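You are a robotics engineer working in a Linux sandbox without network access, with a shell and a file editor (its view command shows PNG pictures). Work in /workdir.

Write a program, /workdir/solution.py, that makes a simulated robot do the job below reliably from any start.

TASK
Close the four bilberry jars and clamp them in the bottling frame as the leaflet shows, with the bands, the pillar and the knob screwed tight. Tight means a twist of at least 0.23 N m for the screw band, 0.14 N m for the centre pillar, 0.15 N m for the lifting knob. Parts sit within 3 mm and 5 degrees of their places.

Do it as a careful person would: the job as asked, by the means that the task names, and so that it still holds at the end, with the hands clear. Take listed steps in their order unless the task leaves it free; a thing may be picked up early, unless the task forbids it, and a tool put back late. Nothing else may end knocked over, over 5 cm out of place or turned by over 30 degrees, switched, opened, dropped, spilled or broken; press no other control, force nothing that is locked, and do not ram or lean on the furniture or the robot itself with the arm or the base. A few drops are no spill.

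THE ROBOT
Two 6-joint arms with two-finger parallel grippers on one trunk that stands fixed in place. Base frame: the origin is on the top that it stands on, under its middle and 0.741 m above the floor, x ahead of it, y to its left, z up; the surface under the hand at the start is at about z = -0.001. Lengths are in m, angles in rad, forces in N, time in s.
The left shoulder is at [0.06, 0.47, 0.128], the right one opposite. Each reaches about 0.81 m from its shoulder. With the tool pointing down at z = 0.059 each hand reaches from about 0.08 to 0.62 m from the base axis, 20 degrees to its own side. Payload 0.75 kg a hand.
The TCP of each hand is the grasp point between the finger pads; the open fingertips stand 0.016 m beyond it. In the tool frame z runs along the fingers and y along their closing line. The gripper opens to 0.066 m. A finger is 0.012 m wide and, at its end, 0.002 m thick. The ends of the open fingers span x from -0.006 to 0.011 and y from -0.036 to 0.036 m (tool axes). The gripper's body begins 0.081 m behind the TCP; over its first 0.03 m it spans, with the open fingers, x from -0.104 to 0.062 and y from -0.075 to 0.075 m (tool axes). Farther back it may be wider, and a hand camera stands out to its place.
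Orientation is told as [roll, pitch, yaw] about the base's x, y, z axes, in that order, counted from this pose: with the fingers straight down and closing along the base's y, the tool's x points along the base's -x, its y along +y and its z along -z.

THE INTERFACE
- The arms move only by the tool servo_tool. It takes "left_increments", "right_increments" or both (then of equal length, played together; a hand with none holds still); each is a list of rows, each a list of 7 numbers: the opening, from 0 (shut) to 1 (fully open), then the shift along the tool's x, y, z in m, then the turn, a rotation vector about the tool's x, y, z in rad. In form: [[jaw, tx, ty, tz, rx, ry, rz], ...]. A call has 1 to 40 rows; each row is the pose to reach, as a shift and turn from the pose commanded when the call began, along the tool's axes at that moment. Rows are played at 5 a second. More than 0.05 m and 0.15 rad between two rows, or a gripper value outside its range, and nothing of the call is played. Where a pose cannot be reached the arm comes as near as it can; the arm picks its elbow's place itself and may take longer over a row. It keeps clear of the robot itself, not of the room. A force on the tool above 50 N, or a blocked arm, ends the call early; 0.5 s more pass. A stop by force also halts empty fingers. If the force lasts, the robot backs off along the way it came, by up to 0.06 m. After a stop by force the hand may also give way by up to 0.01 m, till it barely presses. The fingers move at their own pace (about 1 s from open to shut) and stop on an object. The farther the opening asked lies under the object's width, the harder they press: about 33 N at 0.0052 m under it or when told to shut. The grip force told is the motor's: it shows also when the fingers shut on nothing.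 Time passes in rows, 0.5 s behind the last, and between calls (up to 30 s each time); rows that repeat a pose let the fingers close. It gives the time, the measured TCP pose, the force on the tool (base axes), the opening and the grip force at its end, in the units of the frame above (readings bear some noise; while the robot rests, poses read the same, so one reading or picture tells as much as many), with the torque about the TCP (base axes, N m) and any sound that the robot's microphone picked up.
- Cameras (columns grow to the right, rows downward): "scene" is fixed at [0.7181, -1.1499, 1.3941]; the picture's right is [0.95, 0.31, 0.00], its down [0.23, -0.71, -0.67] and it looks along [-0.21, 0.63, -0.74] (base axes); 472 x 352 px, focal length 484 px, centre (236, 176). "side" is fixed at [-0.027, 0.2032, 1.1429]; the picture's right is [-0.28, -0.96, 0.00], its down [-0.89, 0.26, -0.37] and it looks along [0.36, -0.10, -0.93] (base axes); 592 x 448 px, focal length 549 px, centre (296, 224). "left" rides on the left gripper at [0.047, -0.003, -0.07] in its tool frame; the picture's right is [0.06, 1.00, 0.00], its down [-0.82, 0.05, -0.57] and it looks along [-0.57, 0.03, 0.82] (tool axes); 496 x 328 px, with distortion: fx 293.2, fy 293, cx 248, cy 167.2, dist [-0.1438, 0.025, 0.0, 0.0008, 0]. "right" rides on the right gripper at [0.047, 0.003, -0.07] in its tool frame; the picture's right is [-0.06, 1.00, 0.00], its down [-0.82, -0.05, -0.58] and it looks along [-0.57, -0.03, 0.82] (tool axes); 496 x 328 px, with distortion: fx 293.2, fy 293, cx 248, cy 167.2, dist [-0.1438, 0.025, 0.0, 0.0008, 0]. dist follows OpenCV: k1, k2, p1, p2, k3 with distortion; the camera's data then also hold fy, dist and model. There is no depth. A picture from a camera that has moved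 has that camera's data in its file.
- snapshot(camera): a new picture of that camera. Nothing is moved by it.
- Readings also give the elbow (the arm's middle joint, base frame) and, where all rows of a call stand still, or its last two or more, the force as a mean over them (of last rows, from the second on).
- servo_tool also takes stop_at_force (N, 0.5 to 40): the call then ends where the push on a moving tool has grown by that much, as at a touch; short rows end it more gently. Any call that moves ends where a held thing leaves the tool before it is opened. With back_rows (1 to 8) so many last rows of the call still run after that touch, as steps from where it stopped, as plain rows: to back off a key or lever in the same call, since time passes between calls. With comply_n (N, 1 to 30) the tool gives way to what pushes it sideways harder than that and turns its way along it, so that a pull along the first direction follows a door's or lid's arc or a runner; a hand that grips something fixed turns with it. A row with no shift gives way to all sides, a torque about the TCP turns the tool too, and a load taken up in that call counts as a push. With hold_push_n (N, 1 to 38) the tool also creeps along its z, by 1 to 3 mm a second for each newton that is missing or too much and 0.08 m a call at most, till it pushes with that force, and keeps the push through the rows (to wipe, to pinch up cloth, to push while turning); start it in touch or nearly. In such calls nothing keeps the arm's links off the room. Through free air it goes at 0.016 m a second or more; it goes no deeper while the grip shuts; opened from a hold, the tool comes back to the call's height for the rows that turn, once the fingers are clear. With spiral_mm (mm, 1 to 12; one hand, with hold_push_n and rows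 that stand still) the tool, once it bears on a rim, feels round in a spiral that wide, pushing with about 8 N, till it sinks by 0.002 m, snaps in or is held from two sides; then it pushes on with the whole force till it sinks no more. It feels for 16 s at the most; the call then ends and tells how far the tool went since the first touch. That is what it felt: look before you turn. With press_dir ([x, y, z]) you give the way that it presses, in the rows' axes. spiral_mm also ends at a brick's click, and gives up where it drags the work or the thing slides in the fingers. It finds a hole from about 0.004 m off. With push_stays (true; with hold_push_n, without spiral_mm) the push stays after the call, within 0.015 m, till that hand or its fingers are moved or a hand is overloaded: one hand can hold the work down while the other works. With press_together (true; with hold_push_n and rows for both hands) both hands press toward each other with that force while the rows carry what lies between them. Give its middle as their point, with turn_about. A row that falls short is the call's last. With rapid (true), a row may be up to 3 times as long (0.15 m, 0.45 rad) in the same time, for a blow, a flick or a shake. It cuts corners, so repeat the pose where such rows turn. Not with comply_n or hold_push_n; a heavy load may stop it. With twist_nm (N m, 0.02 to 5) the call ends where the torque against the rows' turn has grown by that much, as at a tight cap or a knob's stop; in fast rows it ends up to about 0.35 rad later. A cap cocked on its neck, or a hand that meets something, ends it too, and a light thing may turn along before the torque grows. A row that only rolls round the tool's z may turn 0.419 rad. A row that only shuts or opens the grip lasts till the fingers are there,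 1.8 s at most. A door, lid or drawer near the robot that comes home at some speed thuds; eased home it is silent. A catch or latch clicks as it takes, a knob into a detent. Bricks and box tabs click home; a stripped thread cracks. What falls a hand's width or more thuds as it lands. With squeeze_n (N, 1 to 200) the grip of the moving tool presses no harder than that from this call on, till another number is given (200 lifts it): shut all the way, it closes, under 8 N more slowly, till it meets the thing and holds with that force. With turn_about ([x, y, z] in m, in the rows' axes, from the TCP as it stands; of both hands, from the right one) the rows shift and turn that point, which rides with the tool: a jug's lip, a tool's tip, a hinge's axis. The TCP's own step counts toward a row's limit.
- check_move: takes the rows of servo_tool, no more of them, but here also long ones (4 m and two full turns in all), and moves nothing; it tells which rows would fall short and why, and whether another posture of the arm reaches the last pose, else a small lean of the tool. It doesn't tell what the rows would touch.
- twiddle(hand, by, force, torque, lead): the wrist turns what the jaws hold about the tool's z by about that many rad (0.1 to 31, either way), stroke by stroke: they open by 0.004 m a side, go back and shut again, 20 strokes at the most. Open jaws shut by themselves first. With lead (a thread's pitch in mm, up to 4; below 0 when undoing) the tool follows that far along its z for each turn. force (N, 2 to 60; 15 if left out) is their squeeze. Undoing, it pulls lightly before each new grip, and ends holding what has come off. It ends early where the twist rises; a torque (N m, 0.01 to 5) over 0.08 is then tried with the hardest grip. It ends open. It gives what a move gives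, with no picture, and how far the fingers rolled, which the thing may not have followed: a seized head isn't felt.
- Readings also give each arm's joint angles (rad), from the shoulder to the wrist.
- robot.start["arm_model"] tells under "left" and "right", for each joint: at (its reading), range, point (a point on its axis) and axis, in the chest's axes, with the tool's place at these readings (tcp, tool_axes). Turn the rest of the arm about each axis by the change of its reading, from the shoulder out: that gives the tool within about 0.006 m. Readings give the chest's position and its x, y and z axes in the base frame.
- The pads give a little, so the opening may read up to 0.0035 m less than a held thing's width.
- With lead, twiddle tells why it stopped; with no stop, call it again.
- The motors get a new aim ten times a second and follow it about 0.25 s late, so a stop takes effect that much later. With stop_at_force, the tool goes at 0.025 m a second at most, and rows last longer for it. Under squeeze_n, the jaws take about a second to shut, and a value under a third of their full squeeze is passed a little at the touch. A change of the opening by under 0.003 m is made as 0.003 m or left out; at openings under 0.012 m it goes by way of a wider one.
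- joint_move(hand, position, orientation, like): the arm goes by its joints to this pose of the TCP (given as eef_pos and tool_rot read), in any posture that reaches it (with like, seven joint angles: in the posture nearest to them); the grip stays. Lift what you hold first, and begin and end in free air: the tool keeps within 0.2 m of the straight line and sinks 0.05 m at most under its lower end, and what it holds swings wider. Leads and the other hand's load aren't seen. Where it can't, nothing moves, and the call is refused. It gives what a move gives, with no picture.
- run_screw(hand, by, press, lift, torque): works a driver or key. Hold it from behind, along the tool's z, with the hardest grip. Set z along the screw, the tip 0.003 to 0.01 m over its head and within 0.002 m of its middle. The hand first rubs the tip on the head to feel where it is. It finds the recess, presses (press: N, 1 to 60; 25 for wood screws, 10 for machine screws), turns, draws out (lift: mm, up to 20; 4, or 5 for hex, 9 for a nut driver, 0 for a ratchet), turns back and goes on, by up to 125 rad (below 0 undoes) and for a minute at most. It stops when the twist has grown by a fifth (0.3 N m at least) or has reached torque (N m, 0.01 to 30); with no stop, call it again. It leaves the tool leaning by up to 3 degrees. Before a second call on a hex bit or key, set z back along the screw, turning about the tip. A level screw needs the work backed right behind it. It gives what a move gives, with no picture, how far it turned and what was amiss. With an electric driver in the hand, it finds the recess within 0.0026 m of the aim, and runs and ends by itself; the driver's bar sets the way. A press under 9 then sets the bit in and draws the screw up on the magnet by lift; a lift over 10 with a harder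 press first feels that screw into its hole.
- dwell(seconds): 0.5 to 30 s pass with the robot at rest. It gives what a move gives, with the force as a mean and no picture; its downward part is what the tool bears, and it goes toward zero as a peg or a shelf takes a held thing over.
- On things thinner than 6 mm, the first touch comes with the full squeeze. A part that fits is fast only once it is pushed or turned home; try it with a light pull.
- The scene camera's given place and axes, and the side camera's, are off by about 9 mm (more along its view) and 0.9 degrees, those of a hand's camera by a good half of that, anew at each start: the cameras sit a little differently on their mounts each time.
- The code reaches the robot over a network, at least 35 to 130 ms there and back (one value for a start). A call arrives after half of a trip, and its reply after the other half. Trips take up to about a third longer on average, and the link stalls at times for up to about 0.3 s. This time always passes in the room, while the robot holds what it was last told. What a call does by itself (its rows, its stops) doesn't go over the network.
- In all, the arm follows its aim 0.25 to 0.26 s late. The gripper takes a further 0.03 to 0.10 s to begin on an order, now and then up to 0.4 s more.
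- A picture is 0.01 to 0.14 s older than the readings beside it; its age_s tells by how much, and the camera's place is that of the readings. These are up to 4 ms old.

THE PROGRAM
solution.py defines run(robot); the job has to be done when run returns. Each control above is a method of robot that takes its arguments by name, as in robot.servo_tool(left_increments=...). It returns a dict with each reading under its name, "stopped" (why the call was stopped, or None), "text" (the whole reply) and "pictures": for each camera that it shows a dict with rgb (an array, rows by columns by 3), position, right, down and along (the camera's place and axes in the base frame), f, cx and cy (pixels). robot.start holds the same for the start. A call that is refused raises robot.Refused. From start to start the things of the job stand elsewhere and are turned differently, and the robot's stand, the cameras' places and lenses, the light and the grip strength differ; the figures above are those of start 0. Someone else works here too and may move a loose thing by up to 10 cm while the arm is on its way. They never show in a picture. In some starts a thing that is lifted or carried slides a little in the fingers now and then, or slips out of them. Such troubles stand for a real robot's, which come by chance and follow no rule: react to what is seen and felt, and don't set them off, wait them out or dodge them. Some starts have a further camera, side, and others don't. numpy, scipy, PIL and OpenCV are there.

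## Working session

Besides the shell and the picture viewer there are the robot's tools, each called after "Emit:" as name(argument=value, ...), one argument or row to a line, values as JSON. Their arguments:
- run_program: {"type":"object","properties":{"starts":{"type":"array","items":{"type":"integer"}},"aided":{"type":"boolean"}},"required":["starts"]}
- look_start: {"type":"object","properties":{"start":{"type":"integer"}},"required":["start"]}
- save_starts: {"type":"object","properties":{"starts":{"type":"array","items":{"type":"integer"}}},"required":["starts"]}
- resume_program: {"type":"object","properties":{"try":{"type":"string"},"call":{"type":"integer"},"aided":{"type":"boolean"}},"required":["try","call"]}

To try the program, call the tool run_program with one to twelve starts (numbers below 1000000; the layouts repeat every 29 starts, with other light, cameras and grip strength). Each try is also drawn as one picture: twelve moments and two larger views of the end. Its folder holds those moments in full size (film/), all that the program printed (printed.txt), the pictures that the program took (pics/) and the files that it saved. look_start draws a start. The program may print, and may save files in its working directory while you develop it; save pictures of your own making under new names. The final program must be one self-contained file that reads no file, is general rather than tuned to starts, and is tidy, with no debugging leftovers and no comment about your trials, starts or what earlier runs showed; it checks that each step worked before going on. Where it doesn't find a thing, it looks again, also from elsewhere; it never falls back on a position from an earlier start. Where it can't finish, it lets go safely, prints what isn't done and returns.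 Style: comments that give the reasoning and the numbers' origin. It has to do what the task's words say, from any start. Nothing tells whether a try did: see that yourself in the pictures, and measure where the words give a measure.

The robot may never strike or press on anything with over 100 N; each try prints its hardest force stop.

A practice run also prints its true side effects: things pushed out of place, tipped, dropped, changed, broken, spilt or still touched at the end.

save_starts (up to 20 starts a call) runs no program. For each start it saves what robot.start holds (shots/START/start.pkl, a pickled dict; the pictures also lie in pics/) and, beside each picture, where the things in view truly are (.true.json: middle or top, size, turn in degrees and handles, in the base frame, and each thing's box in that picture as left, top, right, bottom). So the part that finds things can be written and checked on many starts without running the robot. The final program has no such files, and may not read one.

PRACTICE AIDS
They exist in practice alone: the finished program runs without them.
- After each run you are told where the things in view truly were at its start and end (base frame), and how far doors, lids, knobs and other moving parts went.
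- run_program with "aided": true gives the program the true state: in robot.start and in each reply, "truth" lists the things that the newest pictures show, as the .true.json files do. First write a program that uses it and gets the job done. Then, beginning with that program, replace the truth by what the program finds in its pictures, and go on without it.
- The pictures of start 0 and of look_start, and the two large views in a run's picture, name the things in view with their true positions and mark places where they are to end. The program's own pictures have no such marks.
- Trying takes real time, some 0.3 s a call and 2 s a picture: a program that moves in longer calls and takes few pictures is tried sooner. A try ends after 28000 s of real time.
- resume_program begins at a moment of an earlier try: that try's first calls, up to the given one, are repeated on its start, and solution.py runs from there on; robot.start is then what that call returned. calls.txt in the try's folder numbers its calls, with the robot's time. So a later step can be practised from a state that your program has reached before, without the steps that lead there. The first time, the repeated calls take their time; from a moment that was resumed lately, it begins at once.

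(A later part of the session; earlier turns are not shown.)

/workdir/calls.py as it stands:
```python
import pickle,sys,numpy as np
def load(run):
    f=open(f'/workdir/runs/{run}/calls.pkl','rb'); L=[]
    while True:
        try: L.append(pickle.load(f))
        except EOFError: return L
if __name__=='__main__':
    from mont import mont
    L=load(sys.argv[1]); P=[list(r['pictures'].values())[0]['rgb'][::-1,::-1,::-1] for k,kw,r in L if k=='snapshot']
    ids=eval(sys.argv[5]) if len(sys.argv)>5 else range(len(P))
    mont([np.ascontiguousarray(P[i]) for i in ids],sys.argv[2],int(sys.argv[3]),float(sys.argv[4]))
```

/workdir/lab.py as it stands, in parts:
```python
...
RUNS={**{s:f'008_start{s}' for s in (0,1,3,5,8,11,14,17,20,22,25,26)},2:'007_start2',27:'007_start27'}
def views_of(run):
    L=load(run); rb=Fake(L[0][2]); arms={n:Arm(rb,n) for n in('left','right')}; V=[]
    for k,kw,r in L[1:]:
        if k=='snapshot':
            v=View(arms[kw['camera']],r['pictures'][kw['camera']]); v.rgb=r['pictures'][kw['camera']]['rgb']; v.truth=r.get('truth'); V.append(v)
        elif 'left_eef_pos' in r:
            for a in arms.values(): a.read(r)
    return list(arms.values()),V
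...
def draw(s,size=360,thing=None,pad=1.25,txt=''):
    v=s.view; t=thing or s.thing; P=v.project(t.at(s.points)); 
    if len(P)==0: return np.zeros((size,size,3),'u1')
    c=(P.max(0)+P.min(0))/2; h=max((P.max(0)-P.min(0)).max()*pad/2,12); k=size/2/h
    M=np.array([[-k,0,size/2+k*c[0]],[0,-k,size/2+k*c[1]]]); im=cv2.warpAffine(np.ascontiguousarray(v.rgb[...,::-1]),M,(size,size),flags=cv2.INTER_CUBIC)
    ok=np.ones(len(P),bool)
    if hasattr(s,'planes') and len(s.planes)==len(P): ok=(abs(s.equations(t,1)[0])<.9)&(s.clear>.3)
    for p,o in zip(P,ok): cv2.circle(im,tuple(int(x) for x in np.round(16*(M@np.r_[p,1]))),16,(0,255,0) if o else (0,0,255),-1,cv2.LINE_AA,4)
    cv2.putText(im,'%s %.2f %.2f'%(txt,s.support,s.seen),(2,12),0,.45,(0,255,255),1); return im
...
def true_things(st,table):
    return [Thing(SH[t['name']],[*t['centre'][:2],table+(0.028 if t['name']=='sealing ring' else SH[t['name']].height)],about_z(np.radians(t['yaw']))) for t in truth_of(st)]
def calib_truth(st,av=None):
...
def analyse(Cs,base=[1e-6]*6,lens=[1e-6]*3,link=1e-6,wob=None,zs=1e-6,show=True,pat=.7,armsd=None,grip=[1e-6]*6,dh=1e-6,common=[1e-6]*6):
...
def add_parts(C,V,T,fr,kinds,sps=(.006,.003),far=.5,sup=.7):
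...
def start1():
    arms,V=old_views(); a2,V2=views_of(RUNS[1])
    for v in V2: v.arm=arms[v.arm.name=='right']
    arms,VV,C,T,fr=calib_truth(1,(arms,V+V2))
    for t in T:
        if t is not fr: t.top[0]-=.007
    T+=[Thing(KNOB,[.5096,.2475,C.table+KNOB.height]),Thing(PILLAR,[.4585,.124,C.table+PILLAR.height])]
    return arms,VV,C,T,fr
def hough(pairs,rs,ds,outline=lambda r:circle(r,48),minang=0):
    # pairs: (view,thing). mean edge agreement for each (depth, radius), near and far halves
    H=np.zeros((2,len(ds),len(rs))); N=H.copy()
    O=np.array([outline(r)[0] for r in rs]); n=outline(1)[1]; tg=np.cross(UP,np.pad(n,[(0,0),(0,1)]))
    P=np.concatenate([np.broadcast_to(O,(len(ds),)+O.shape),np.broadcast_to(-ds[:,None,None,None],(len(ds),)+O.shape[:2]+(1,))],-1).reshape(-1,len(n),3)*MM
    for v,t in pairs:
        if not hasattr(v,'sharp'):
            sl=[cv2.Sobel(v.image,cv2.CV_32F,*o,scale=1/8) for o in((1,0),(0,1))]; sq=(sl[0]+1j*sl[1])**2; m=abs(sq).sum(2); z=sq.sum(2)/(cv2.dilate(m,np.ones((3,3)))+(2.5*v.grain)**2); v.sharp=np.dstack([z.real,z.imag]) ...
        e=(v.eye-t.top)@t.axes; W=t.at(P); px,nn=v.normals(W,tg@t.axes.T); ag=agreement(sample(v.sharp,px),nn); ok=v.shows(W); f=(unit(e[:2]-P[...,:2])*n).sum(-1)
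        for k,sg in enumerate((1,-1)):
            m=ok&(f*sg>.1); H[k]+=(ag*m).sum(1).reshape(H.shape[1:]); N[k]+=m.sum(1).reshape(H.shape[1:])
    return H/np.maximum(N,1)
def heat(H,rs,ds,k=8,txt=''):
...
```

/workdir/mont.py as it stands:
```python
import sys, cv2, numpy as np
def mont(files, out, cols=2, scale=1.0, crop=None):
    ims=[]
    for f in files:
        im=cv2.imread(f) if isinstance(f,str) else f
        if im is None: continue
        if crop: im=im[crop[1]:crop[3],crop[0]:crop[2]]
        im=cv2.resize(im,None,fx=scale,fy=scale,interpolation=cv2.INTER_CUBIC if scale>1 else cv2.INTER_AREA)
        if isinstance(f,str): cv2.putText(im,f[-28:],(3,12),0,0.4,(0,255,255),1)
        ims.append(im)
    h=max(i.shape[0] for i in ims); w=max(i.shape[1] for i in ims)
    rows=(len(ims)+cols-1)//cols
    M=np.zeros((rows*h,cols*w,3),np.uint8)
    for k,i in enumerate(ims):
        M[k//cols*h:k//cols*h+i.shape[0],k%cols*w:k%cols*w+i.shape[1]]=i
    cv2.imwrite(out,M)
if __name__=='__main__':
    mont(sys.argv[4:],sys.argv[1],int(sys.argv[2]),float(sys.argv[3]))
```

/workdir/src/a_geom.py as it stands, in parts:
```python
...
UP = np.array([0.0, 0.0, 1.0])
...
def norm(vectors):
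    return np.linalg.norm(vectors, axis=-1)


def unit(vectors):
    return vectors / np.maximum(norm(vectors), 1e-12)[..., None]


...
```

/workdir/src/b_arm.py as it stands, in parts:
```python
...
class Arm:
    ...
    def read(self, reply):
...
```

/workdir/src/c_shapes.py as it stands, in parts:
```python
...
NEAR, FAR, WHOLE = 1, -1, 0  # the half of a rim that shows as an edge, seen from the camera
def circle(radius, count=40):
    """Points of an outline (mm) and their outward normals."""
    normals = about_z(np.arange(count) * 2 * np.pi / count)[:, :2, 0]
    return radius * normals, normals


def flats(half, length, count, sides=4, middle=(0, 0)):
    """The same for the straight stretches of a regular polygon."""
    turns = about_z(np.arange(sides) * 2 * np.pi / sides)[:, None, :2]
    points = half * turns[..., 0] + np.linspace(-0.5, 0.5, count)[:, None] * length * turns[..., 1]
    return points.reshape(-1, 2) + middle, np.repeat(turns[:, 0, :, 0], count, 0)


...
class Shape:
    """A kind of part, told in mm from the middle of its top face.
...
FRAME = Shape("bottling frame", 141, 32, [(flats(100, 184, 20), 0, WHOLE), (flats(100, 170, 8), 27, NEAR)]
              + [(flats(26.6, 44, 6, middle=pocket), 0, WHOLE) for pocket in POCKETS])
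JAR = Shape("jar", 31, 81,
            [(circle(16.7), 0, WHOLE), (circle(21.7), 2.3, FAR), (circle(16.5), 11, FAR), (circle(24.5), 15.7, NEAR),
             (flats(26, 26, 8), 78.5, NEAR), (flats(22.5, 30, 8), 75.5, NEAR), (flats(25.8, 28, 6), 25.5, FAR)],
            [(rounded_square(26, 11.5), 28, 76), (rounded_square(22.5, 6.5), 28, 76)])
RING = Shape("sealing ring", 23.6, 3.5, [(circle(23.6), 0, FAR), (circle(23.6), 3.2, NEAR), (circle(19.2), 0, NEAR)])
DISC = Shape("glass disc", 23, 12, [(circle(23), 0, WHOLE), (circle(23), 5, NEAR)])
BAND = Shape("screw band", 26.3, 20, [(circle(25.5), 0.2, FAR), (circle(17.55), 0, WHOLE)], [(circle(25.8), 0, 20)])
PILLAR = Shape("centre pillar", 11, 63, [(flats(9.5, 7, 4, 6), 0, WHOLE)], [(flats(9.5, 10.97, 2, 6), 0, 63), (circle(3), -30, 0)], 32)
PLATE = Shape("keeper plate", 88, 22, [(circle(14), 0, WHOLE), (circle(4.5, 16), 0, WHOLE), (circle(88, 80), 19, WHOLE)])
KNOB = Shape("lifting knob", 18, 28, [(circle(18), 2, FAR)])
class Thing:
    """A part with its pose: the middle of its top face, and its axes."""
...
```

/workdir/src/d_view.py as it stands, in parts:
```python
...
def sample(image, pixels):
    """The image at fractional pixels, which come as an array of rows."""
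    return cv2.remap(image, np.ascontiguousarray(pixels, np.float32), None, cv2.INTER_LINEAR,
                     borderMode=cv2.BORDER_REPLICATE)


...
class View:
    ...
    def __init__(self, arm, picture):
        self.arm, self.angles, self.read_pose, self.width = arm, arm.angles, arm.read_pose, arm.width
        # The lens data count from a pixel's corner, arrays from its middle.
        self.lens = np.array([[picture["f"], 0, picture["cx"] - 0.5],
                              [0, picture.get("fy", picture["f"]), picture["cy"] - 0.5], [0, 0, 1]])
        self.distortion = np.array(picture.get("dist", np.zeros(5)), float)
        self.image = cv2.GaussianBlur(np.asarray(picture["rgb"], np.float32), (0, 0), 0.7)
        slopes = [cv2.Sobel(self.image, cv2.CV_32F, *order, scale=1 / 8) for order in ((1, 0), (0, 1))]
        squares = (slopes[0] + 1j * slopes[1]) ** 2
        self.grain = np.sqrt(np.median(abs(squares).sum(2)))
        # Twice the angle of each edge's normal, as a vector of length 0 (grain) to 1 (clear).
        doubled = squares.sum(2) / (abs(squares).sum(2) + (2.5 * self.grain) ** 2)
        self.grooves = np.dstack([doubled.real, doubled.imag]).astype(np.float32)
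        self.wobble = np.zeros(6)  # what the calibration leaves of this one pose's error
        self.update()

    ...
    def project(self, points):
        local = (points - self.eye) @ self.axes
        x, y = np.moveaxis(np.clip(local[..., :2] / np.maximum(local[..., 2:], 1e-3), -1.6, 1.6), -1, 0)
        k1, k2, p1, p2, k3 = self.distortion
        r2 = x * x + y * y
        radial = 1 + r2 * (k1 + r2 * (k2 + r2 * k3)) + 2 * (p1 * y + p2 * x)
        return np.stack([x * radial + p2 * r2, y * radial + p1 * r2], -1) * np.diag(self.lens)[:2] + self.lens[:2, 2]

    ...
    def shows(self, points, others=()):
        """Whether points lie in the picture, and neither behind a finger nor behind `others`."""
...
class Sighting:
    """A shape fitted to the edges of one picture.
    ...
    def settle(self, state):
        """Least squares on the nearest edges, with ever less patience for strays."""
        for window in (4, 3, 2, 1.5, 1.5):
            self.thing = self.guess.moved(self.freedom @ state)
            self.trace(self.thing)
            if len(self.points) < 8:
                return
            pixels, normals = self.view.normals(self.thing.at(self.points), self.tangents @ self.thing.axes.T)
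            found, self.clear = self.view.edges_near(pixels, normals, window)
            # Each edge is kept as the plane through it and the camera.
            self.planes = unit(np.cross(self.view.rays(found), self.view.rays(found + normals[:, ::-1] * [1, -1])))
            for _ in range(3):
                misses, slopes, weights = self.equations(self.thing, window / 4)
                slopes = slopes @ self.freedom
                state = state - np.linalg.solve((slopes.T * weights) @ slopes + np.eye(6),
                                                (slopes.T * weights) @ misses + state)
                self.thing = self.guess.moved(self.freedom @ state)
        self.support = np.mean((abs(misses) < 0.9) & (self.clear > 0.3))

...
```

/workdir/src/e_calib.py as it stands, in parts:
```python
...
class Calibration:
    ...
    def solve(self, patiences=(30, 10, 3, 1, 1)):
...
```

```bash
cd /workdir && python3 - <<'E'
s=open('src/d_view.py').read()
a=s.index("        self.grain = "); b=s.index("        self.grooves = ")
s=s[:a]+'''        power = abs(squares).sum(2)
        # Twice the angle of each edge's normal, as a vector whose length is 1 on the crest of a
        # clear edge and falls to 0 beside it and in the grain, which the median power measures.
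        doubled = squares.sum(2) / (cv2.dilate(power, np.ones((3, 3))) + 6 * np.median(power))
'''+s[b:]
s=s.replace("self.clear > 0.3","self.clear > 0.25")
open('src/d_view.py','w').write(s)
s=open('lab.py').read()
a=s.index("        if not hasattr(v,'sharp')"); b=s.index("        e=(v.eye-t.top)@t.axes; W")
s=s[:a]+s[b:].replace('v.sharp','v.grooves')
open('lab.py','w').write(s.replace('s.clear>.3','s.clear>.25'))
E
cat > src/f_find.py <<'E'
# ----------------------------------------------------------------------------------------
# Finding things on the table
# ----------------------------------------------------------------------------------------

CELL = 0.004
# Maps of the table cover what the two arms can reach.
GRID = np.stack(np.meshgrid(np.arange(-0.25, 0.85, CELL), np.arange(-0.85, 0.95, CELL), [0.0], indexing="ij"), -1)[:, :, 0]


def ramp(value, low, high):
    return np.clip((value - low) / (high - low), 0, 1)


def mean_within(values, inner, outer):
    """The mean of a map over a ring round each cell."""
    span = np.arange(-int(outer / CELL) - 1, int(outer / CELL) + 2) * CELL
    radius = np.hypot(span, span[:, None])
    kernel = ramp(radius, outer + CELL / 2, outer - CELL / 2) * ramp(radius, inner - CELL, inner)
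    return cv2.filter2D(values, -1, kernel / kernel.sum())


def tints(image):
    """Red and blue against green, as logarithms, which shade and exposure hardly change."""
    levels = np.log(image + 8)
    return levels[..., 0] - levels[..., 1], levels[..., 2] - levels[..., 1]


class Colours:
    """How much each pixel of a view looks like the table or like each kind of part, 0 to 1.

    The table is the one large surface that lacks red. The limits for the parts lie between
    their own tints (red, blue): berries (0.3, 0.25), rubber (0.5, -0.2), brass (0.2, -0.7),
    and those of the things beside them: wood (0.17, -0.17), steel and paper (0.05, 0).
    """

    def __init__(self, view, table_tint):
        red, blue = tints(view.image)
        table_red, table_blue = table_tint
        self.table = ramp(red, 0.25 * table_red, 0.6 * table_red) * ramp(abs(blue - table_blue), 0.25, 0.15)
        # Pale and dark things stand out best in red, against the table's own level near by.
        level = np.log(view.image[..., 0] + 8)
        ground = cv2.blur(level * self.table, (91, 91)) / (cv2.blur(self.table, (91, 91)) + 1e-6)
        grey = ramp(red, 0.3, 0.2) * ramp(blue, -0.35, -0.2)
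        steel = ramp(level - ground, 0.1, 0.35) * grey * (1 - self.table)
        self.like = {
            FRAME: steel, PLATE: steel, PILLAR: steel,
            JAR: ramp(np.minimum(red, blue + 0.05), 0.08, 0.22),
            RING: ramp(red, 0.22, 0.4) * ramp(blue, 0.1, 0) * ramp(red + blue, -0.2, 0),
            DISC: ramp(level - ground, 0.08, 0.3) * ramp(red, 0.06, -0.04) * grey,
            BAND: ramp(blue, -0.2, -0.4) * ramp(red + blue, -0.05, -0.25),
            KNOB: ramp(level - red - ground + table_red, -0.15, -0.45) * grey * (1 - self.table) * ramp(blue, 0.35, 0.2),
        }


# The radii (mm) between which a part's top shows its colour, and how deep under the top.
FACES = {FRAME: (0, 100, 0), JAR: (0, 14, 6), RING: (19, 24, 0), DISC: (0, 21, 0), BAND: (17, 26, 3),
         PILLAR: (0, 9, 0), PLATE: (0, 85, 19), KNOB: (0, 17, 3)}


def table_tint(views):
    """The table's tint in one camera: the middle one among all pixels that lack red."""
    red, blue = tints(np.array([view.image[::8, ::8] for view in views]))
    lacking = red < 0.6 * np.percentile(red, 5)
    return np.median(red[lacking]), np.median(blue[lacking])


def candidates(shape, height, views, count):
    """The places where, over all views, a part's colour shows on its face and not round it."""
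    inner, outer, depth = np.array(FACES[shape]) * MM
    points = GRID + (height - depth) * UP
    total, weights = np.zeros((2, *GRID.shape[:2])), 0.0
    for view in views:
        weight = view.shows(points) / (1 + (norm(points - view.eye) / 0.5) ** 4)
        pixels = view.project(points)
        total += weight * [sample(view.colours.like[shape], pixels), sample(view.colours.table, pixels)]
        weights = weights + weight
    colour, table = total / (weights + 0.05)
    score = mean_within(colour, inner, outer) - mean_within(colour, 1.2 * outer + 0.008, 1.5 * outer + 0.012)
    score *= ramp(mean_within(table, outer, outer + 0.06), 0.03, 0.15)
    peaks = (score == ndimage.maximum_filter(score, int(2 * outer / CELL) + 1)) & (score > 0.08)
    order = np.argsort(-score[peaks])[:count]
    return [(Thing(shape, place + height * UP), value) for place, value in zip(GRID[peaks][order], score[peaks][order])]


E
cat > /tmp/t.py <<'E'
exec(open('lab.py').read())
for st in RUNS:
    arms,V=views_of(RUNS[st])
    for a in arms:
        tt=table_tint([v for v in V if v.arm is a])
        for v in V:
            if v.arm is a: v.colours=Colours(v,tt)
    T0=true_things(st,0)
    def rep(sh,h,V,n):
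        c=candidates(sh,h,V,n); P=np.array([t.top[:2] for t in T0 if t.shape is sh]+[[9,9]])
        return ' '.join('%.2f%s'%(s,(lambda d:'(%d)'%(d*1e3) if d<.05 else '')(norm(P-t.top[:2]).min())) for t,s in c)
    o=[rep(FRAME,.03,[v for v in V if v.arm is a],3) for a in arms]
    arms,V,C,T,fr=calib_truth(st,(arms,V)); t0=time.time()
    o+=[sh.name.split()[-1]+' '+rep(sh,C.table+(.028 if sh is RING else sh.height),V,n) for sh,n in((JAR,5),(RING,5),(DISC,6),(BAND,6),(PLATE,3),(PILLAR,3),(KNOB,3))]
    print(st,' | '.join(o).replace('0.','.'))
print(time.time()-t0)
E
python3 /tmp/t.py
```

```text
0 .80(2) .61 .60 | .80(11) .49 .46 | jar .72(3) .70(3) .64(5) .56(3) .50 | ring .67(2) .65(4) .62(5) .62(5) .47 | disc .95(5) .92(4) .84(1) .83(3) .73 .47 | band .91 .89(4) .84 .65(3) .25 .12 | plate .86(4) .56 .56 | pillar .95 .74 .73 | knob .94 .54 .50
1 .85(17) .60 .40 | .83(9) .41 .41 | jar .73(9) .45(7) .40(9) .39 .35 | ring .79(11) .76(10) .76(8) .74(7) .53 | disc .98(9) .98(6) .97(4) .97(8) .48 .45 | band .94 .92(7) .92 .91(6) .42 .38 | plate .85(8) .57 .45 | pillar .92 .74 .69 | knob .77 .60 .52
3 .73(28) .55 .48 | .80(13) .46 .44 | jar .80(4) .72(7) .69(9) .69(7) .56 | ring .78(2) .73(3) .71(2) .69(4) .53 | disc .98(3) .96(3) .96(5) .94(6) .48 .36 | band .84(2) .71 .71(3) .59 .39 | plate .91(9) .53 .46 | pillar .96 .79 .71 | knob .62 .47 .44
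5 .76(35) .61 .43 | .69(26) .50 .39 | jar .73(7) .66(8) .59(9) .52(6) .50 | ring .74(4) .73(5) .71(7) .65(5) .37 | disc .97(6) .97(5) .96(4) .93(6) .71 .51 | band .80(4) .68 .58(8) .41 .28 | plate .89(9) .56 .43 | pillar .83 .65 .64 | knob .91 .45 .39
8 .82(8) .58 .43 | .76(16) .49 .44 | jar .82(3) .75(3) .71(2) .49(4) .31 | ring .79(6) .79(5) .77(6) .76(6) .39 | disc .96(7) .95(7) .94(7) .93(7) .40 .38 | band .90 .89 .86(5) .60(7) .47 .41 | plate .89(4) .55 .50 | pillar .75 .72 .66 | knob .78 .57 .49
11 .77(13) .64 .51 | .77(18) .44 .41 | jar .57(1) .57(1) .57(2) .53(2) .41 | ring .74(2) .73(2) .73(1) .71(0) .46 | disc .90(2) .83(0) .81(2) .80(2) .29 .27 | band .92 .92(4) .90(0) .90 .51 .45 | plate .89(5) .57 .53 | pillar .88 .74 .72 | knob .83 .46 .43
14 .74(1) .62 .50 | .80(4) .63 .46 | jar .78(1) .72(1) .51 .47(3) .45(0) | ring .80(4) .72(1) .69(4) .69(3) .40 | disc .99(0) .97(3) .96(3) .95(2) .67 .45 | band .85 .79 .74(1) .63(2) .28 | plate .90(2) .52 .49 | pillar .85 .67 .65 | knob .79 .46 .38
17 .87(8) .60 .50 | .85(5) .47 .46 | jar .74(0) .72(4) .56(3) .56(3) .42 | ring .67(4) .67(8) .65(3) .61(6) .45 | disc .90(4) .90(0) .89(3) .88(0) .35 .30 | band .92 .88 .72(3) .55(4) .21 .21 | plate .89(3) .63 .56 | pillar .91 .81 .81 | knob .92 .55 .43
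20 .81(40) .58 .47 | .83(16) .54 .51 | jar .75(5) .53(3) .53(1) .51(5) .46 | ring .74(2) .71(1) .71(2) .62(1) .40 | disc .98(3) .97(2) .95(5) .80(8) .58 .48 | band .85 .77(2) .64(2) .46 .42 .40 | plate .91(9) .56 .49 | pillar .90 .67 .67 | knob .94 .50 .45
22 .77(24) .55 .49 | .82(20) .40 .37 | jar .80(3) .67(4) .57(3) .54(8) .53 | ring .66(4) .62(4) .61(7) .60(5) .44 | disc .94(3) .93(7) .88(6) .84(6) .25 .25 | band .79 .56(9) .54 .50(7) .27 .25 | plate .90(3) .55 .43 | pillar .78 .76 .75 | knob .88 .45 .44
25 .75(12) .57 .56 | .77(11) .49 .38 | jar .79(5) .65(6) .57(6) .45 .38 | ring .68 .60(4) .58(6) .57(9) .53(4) | disc .97(6) .97(2) .94(2) .89(12) .46 .37 | band .88 .86 .84(9) .83(7) .51 .44 | plate .88(5) .55 .54 | pillar .92 .72 .63 | knob .88 .50 .50
26 .76(12) .59 .52 | .74(27) .51 .47 | jar .76(6) .73(5) .60(4) .60(5) .42 | ring .77(7) .76(5) .75(3) .66(9) .63 | disc .97(7) .95(6) .93(7) .91(11) .66 .40 | band .91 .89(7) .84 .71(9) .24 .18 | plate .90(1) .55 .46 | pillar .92 .79 .69 | knob .72 .58 .44
2 .70(20) .58 .50 | .74(11) .45 .44 | jar .83(3) .70(2) .68(5) .62(3) .53 | ring .75 .70(1) .70(1) .70(3) .68(1) | disc .98(2) .97(3) .97(3) .96(5) .48 .39 | band .90 .89(1) .88(2) .86 .30 | plate .91(2) .55 .46 | pillar .94 .78 .76 | knob .92 .52 .51
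27 .86(9) .62 .56 | .69(22) .45 .43 | jar .62(5) .53(2) .49(5) .47 .46 | ring .78(4) .75(5) .75(5) .74(6) .42 | disc .90(5) .84(3) .83(6) .61(4) .61 .38 | band .82 .80 .72(8) .57(11) .42 .35 | plate .88(0) .58 .53 | pillar .69 .66 .65 | knob .87 .53 .46
4.292913913726807
```

```bash
cd /workdir && sed -i 's/^KNOB = .*/KNOB = Shape("lifting knob", 18, 27, [(circle(18), 2, FAR), (circle(18), 14, NEAR), (circle(17), 0.5, NEAR)], [(circle(18), 1, 16)])/; s/^PILLAR = .*/PILLAR = Shape("centre pillar", 11.5, 64, [(flats(10, 7, 4, 6), 0, WHOLE)], [(flats(10, 11.5, 2, 6), 0, 64), (circle(3), -28, 0)], 30)/' src/c_shapes.py && cat >> lab.py <<'E'
def coloured(arms,V):
    for a in arms:
        tt=table_tint([v for v in V if v.arm is a])
        for v in V:
            if v.arm is a: v.colours=Colours(v,tt)
E
cat > /tmp/t.py <<'E'
exec(open('lab.py').read())
pairs={PILLAR:[],KNOB:[],PLATE:[]}; ims=[]
for st in RUNS:
    arms,V,C,T,fr=calib_truth(st); d=fr.top-[t for t in true_things(st,C.table) if t.shape is FRAME][0].top
    for t in T:
        if t is not fr: t.top+=d
    add_parts(C,V,T,fr,(RING,DISC,BAND,JAR),sps=(.005,),far=.55); coloured(arms,V); C.PLACE=np.array([.05,.05,.01,1e-6,1e-6,.1]); o=[]
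    for sh in pairs:
        g=candidates(sh,C.table+sh.height,V,1)[0][0]
        near=sorted([v for v in V if v.shows(g.top[None])[0]],key=lambda v:norm(v.eye-g.top))[:5]
        S=[Sighting(v,g,[.004,.004,.001,0,0,.4*(sh is PILLAR)]) for v in near]; o+=[sh.name,np.array([s.support for s in S])]
        G=[s for s in S if s.support>.6]
        if len(G)>2:
            A=sum(np.eye(3)-np.outer(*[unit(s.thing.top-s.view.eye)]*2) for s in G); b=sum((np.eye(3)-np.outer(*[unit(s.thing.top-s.view.eye)]*2))@s.view.eye for s in G); o.append('h=%.1f'%(1e3*(np.linalg.solve(A,b)[2]-C.table)))
        pairs[sh]+=[(s.view,s.thing) for s in G if norm(s.view.eye-s.thing.top)<.45]
        if sh is not PLATE: ims.append(draw(S[0],200,txt=str(st),pad=1.6))
    print(st,*o)
    for v in V: del v.colours
ims=ims[::2]+ims[1::2]
mont(ims,'tmp/a.png',7)
for sh,rs,ds in((KNOB,np.arange(5,22,.25),np.arange(-4,32,.5)),(PLATE,np.arange(2,20,.25),np.arange(-4,26,.5)),(PLATE,np.arange(82,92,.25),np.arange(10,30,.5))):
    [heat(h,rs,ds,txt=sh.name) for h in hough(pairs[sh],rs,ds)]
E
python3 /tmp/t.py
```

```text
0 centre pillar [0.63 0.49 0.53 0.57 0.73] lifting knob [0.84 0.74 0.74 0.76 0.71] h=24.2 keeper plate [0.99 0.97 0.97 0.97 0.95] h=22.0
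1 centre pillar [0.69 0.46 0.59 0.7  0.71] h=61.8 lifting knob [0.85 0.69 0.82 0.83 0.74] h=25.0 keeper plate [0.96]
3 centre pillar [0.61 0.59 0.47 0.56 0.64] lifting knob [0.77 0.82 0.79 0.77 0.75] h=23.5 keeper plate [0.96 0.94 1.   0.94 0.75] h=20.9
5 centre pillar [0.5  0.46 0.5  0.5  0.54] lifting knob [0.97 0.75 0.78 0.82 0.91] h=24.5 keeper plate [0.95 0.95 0.95] h=23.2
8 centre pillar [0.07] lifting knob [0.63 0.74 0.63 0.9  0.88] h=25.3 keeper plate [0.98 0.97 0.97 0.96 0.94] h=22.6
11 centre pillar [0.29 0.66 0.69 0.51 0.53] lifting knob [0.71 0.87 0.89 0.89 0.88] h=24.5 keeper plate [0.94 0.97 0.92 0.75 0.55] h=22.8
14 centre pillar [0.54 0.66 0.59 0.61 0.6 ] lifting knob [0.6  0.78 0.76 0.74 0.75] h=25.9 keeper plate [0.84 0.96 0.94 0.95 0.97] h=21.4
17 centre pillar [0.69 0.64 0.59 0.58 0.67] h=62.1 lifting knob [0.84 0.85 0.66 0.76 0.84] h=25.2 keeper plate [0.96 0.95 0.97 0.88] h=22.8
20 centre pillar [0.57 0.57 0.51 0.66 0.51] lifting knob [0.71 0.62 0.67 0.84 0.77] h=24.0 keeper plate [0.96 0.93 0.94 0.96 0.95] h=23.4
22 centre pillar [0.14] lifting knob [0.81 0.84 0.79 0.69] h=24.1 keeper plate [0.95 0.96 0.95 0.94 0.69] h=22.3
25 centre pillar [0.54 0.6  0.57 0.5  0.71] lifting knob [0.95 0.74 0.85 0.72 0.74] h=24.3 keeper plate [0.97 0.95 0.94] h=22.5
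26 centre pillar [0.5  0.63 0.57 0.5  0.77] lifting knob [0.66 0.87 0.76 0.58 0.79] h=24.4 keeper plate [0.97 0.96 0.97 0.96 0.78] h=21.7
2 centre pillar [0.5  0.54 0.69 0.53 0.61] lifting knob [0.8  0.79 0.81 0.65 0.85] h=24.7 keeper plate [0.97 1.   0.96 0.95 0.96] h=22.3
27 centre pillar [0.67 0.78 0.47 0.63 0.61] h=62.1 lifting knob [0.63 0.61 0.72 0.78 0.97] h=21.9 keeper plate [0.95 0.94 0.97] h=21.2
lifting knob [(0.71, 17.75, 15.5), (0.62, 17.0, 0.5)]
lifting knob [(0.69, 18.25, 0.0)]
keeper plate [(0.83, 4.0, 0.0), (0.48, 19.75, 21.0)]
keeper plate [(0.83, 4.0, 0.0), (0.73, 13.75, 0.5)]
keeper plate [(0.87, 88.0, 18.5)]
keeper plate [(0.88, 88.0, 19.0)]
```

View /workdir/tmp/a.png

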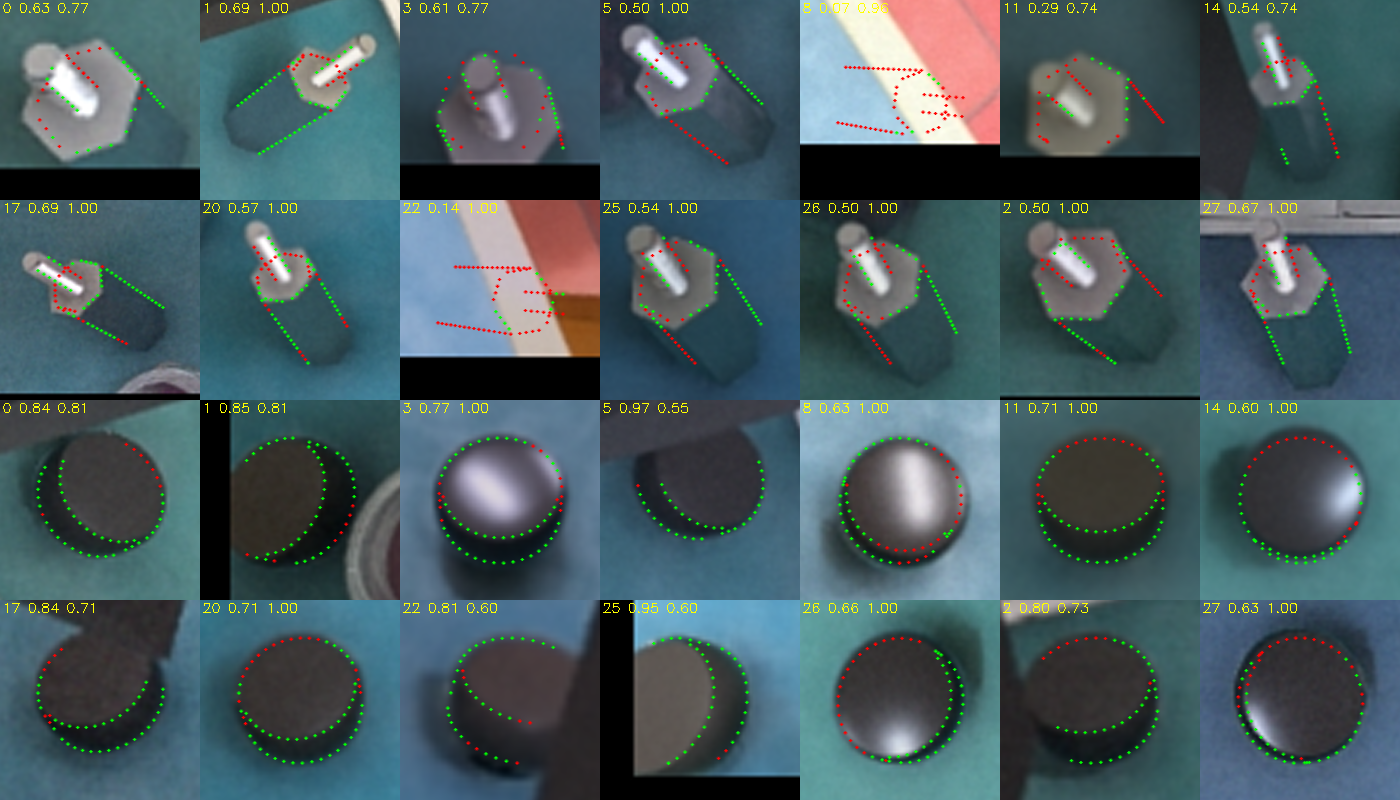

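```bash
cd /workdir && python3 - <<'E'
import re
s=open('src/c_shapes.py').read()
s=re.sub(r'PILLAR = .*','PILLAR = Shape("centre pillar", 12.7, 61, [(flats(11, 8, 4, 6), 0, WHOLE), (flats(11, 8, 4, 6), 61, NEAR), (circle(3.3, 12), -33, FAR)],\n               [(flats(11, 12.7, 2, 6), 0, 61), (circle(3.3), -30, -2)], 33)',s)
s=re.sub(r'KNOB = .*','KNOB = Shape("lifting knob", 18, 26, [(circle(18), 0.7, FAR), (circle(17.8), 16, NEAR), (circle(17), 0.7, NEAR)], [(circle(18), 1, 16)])',s)
s=re.sub(r'PLATE = .*','PLATE = Shape("keeper plate", 88, 22, [(circle(13.8), 0.3, WHOLE), (circle(4.1, 16), 0, WHOLE), (circle(88, 80), 19, WHOLE)])',s)
open('src/c_shapes.py','w').write(s)
E
cat > /tmp/t.py <<'E'
exec(open('lab.py').read())
Cs=[]; pairs=[]
for st in (1,0,5,17,25,26,2,27):
    if st==1: arms,V,C,T,fr=start1()
    else:
        arms,V,C,T,fr=calib_truth(st); d=fr.top-[t for t in true_things(st,C.table) if t.shape is FRAME][0].top
        for t in T:
            if t is not fr: t.top+=d
        coloured(arms,V); T+=[candidates(sh,C.table+sh.height,V,1)[0][0] for sh in(PILLAR,KNOB)]
        for v in V: del v.colours
    p=[t for t in T if t.shape is PILLAR][0]
    s=max([Sighting(v,p,[.003,.003,.001,0,0,.5]) for v in V if norm(v.eye-p.top)<.4],key=lambda s:s.support*s.seen); p.top,p.axes=s.thing.top*[1,1,0]+p.top*UP,s.thing.axes
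    add_parts(C,V,T,fr,(RING,DISC,BAND,JAR,PLATE,KNOB,PILLAR),sps=(.004,.002),far=.42,sup=.6); Cs.append(C)
    print(st,[(sh.name[-5:],np.mean([s.support for s,t in C.evidence if t and t.shape is sh]+[]).round(2).item()) for sh in FACES])
    for v in V: del v.image,v.grooves
analyse(Cs)
for C in Cs: C.evidence=[(s,t) for s,t in C.evidence if not t or t.shape in(FRAME,BAND) or norm(s.view.eye-t.top)<.25]
analyse(Cs[:1])
E
python3 /tmp/t.py 2>&1 | grep -v -i warn
```

```text
  return _methods._mean(a, axis=axis, dtype=dtype,
  ret = ret.dtype.type(ret / rcount)
1 [('frame', 0.91), ('jar', 0.74), (' ring', 0.82), (' disc', 0.77), (' band', 0.97), ('illar', 0.73), ('plate', 0.92), (' knob', 0.86)]
0 [('frame', 0.96), ('jar', 0.77), (' ring', 0.82), (' disc', 0.82), (' band', 0.97), ('illar', 0.76), ('plate', 0.97), (' knob', 0.95)]
5 [('frame', 0.94), ('jar', 0.77), (' ring', 0.85), (' disc', 0.79), (' band', 0.97), ('illar', 0.74), ('plate', 0.95), (' knob', 0.92)]
17 [('frame', 0.94), ('jar', 0.76), (' ring', 0.91), (' disc', 0.78), (' band', 0.98), ('illar', 0.73), ('plate', 0.96), (' knob', 0.93)]
25 [('frame', 0.93), ('jar', 0.75), (' ring', 0.83), (' disc', 0.79), (' band', 0.99), ('illar', 0.78), ('plate', nan), (' knob', 0.94)]
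26 [('frame', 0.92), ('jar', 0.78), (' ring', 0.82), (' disc', 0.81), (' band', 0.99), ('illar', 0.76), ('plate', 0.96), (' knob', 0.86)]
2 [('frame', 0.95), ('jar', 0.78), (' ring', 0.79), (' disc', 0.8), (' band', nan), ('illar', 0.75), ('plate', 0.97), (' knob', 0.95)]
27 [('frame', 0.92), ('jar', 0.78), (' ring', 0.78), (' disc', 0.85), (' band', 0.99), ('illar', 0.72), ('plate', 0.95), (' knob', 0.81)]
cost 12316  evid 19408 wob [0.46 0.24 0.3  0.7  0.62 0.45]
bottling frame r [ 0.   -0.1  -0.08 -0.06 -0.02 -0.05]
bottling frame depth [-0.    1.17  0.46  0.35  0.33  0.34]
bottling frame top [0.23]
jar r [ 0.01  0.77  0.28 -0.18 -0.07  0.3  -0.13  0.06  0.23]
jar depth [ 0.    1.07  0.49  0.9   1.15  0.06 -0.21 -3.22 -3.98]
jar top [-1.05]
sealing ring r [ 0.06 -0.27  0.82]
sealing ring depth [ 0.   -0.74 -0.73]
sealing ring top [-0.97]
glass disc r [ 0.26 -0.54]
glass disc depth [ 0. -1.]
glass disc top [-1.71]
keeper plate r [-0.23 -0.1  -1.46]
keeper plate depth [-0.   -0.11  0.21]
keeper plate top [6.16]
screw band r [-0.15 -0.02 -0.18]
screw band depth [ 0.    0.02 -0.85]
lifting knob r [0.75 0.56 0.69 1.41]
lifting knob depth [ 0.   -0.54 -0.82 -0.32]
lifting knob top [-2.06]
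centre pillar r [ 0.15  0.28 -0.08 -0.02  0.13]
centre pillar depth [ 0.    2.22  0.4  -1.12 -2.41]
centre pillar top [0.77]
cost 2920  evid 4200 wob [0.47 0.32 0.47 0.86 0.78 0.37]
bottling frame r [ 0.    0.16 -0.08 -0.02  0.01 -0.07]
bottling frame depth [-0.    0.85  0.42  0.3   0.21  0.17]
bottling frame top [0.8]
sealing ring r [ 0.07 -0.02  0.49]
sealing ring depth [-0.    0.25  0.2 ]
sealing ring top [-0.57]
glass disc r [ 0.29 -0.2 ]
glass disc depth [0.   0.03]
glass disc top [-0.45]
jar r [ 0.11  0.87 -0.01 -0.02 -0.03  0.42  0.05  0.07  0.13]
jar depth [-0.    1.54 -0.06  0.06 -0.89  0.77 -0.02 -0.28 -0.37]
jar top [-1.14]
keeper plate r [-0.92 -0.08 -3.33]
keeper plate depth [-0.   -0.01  2.26]
keeper plate top [15.58]
screw band r [-0.09  0.01 -0.04]
screw band depth [ 0.   -0.01 -0.35]
lifting knob r [0.37 0.36 0.63 0.13]
lifting knob depth [ 0.   -0.78 -1.01 -0.05]
lifting knob top [1.49]
centre pillar r [0.26 0.73 0.2  0.29 0.48]
centre pillar depth [-0.    2.   -0.6  -0.08 -0.09]
centre pillar top [-0.14]
```

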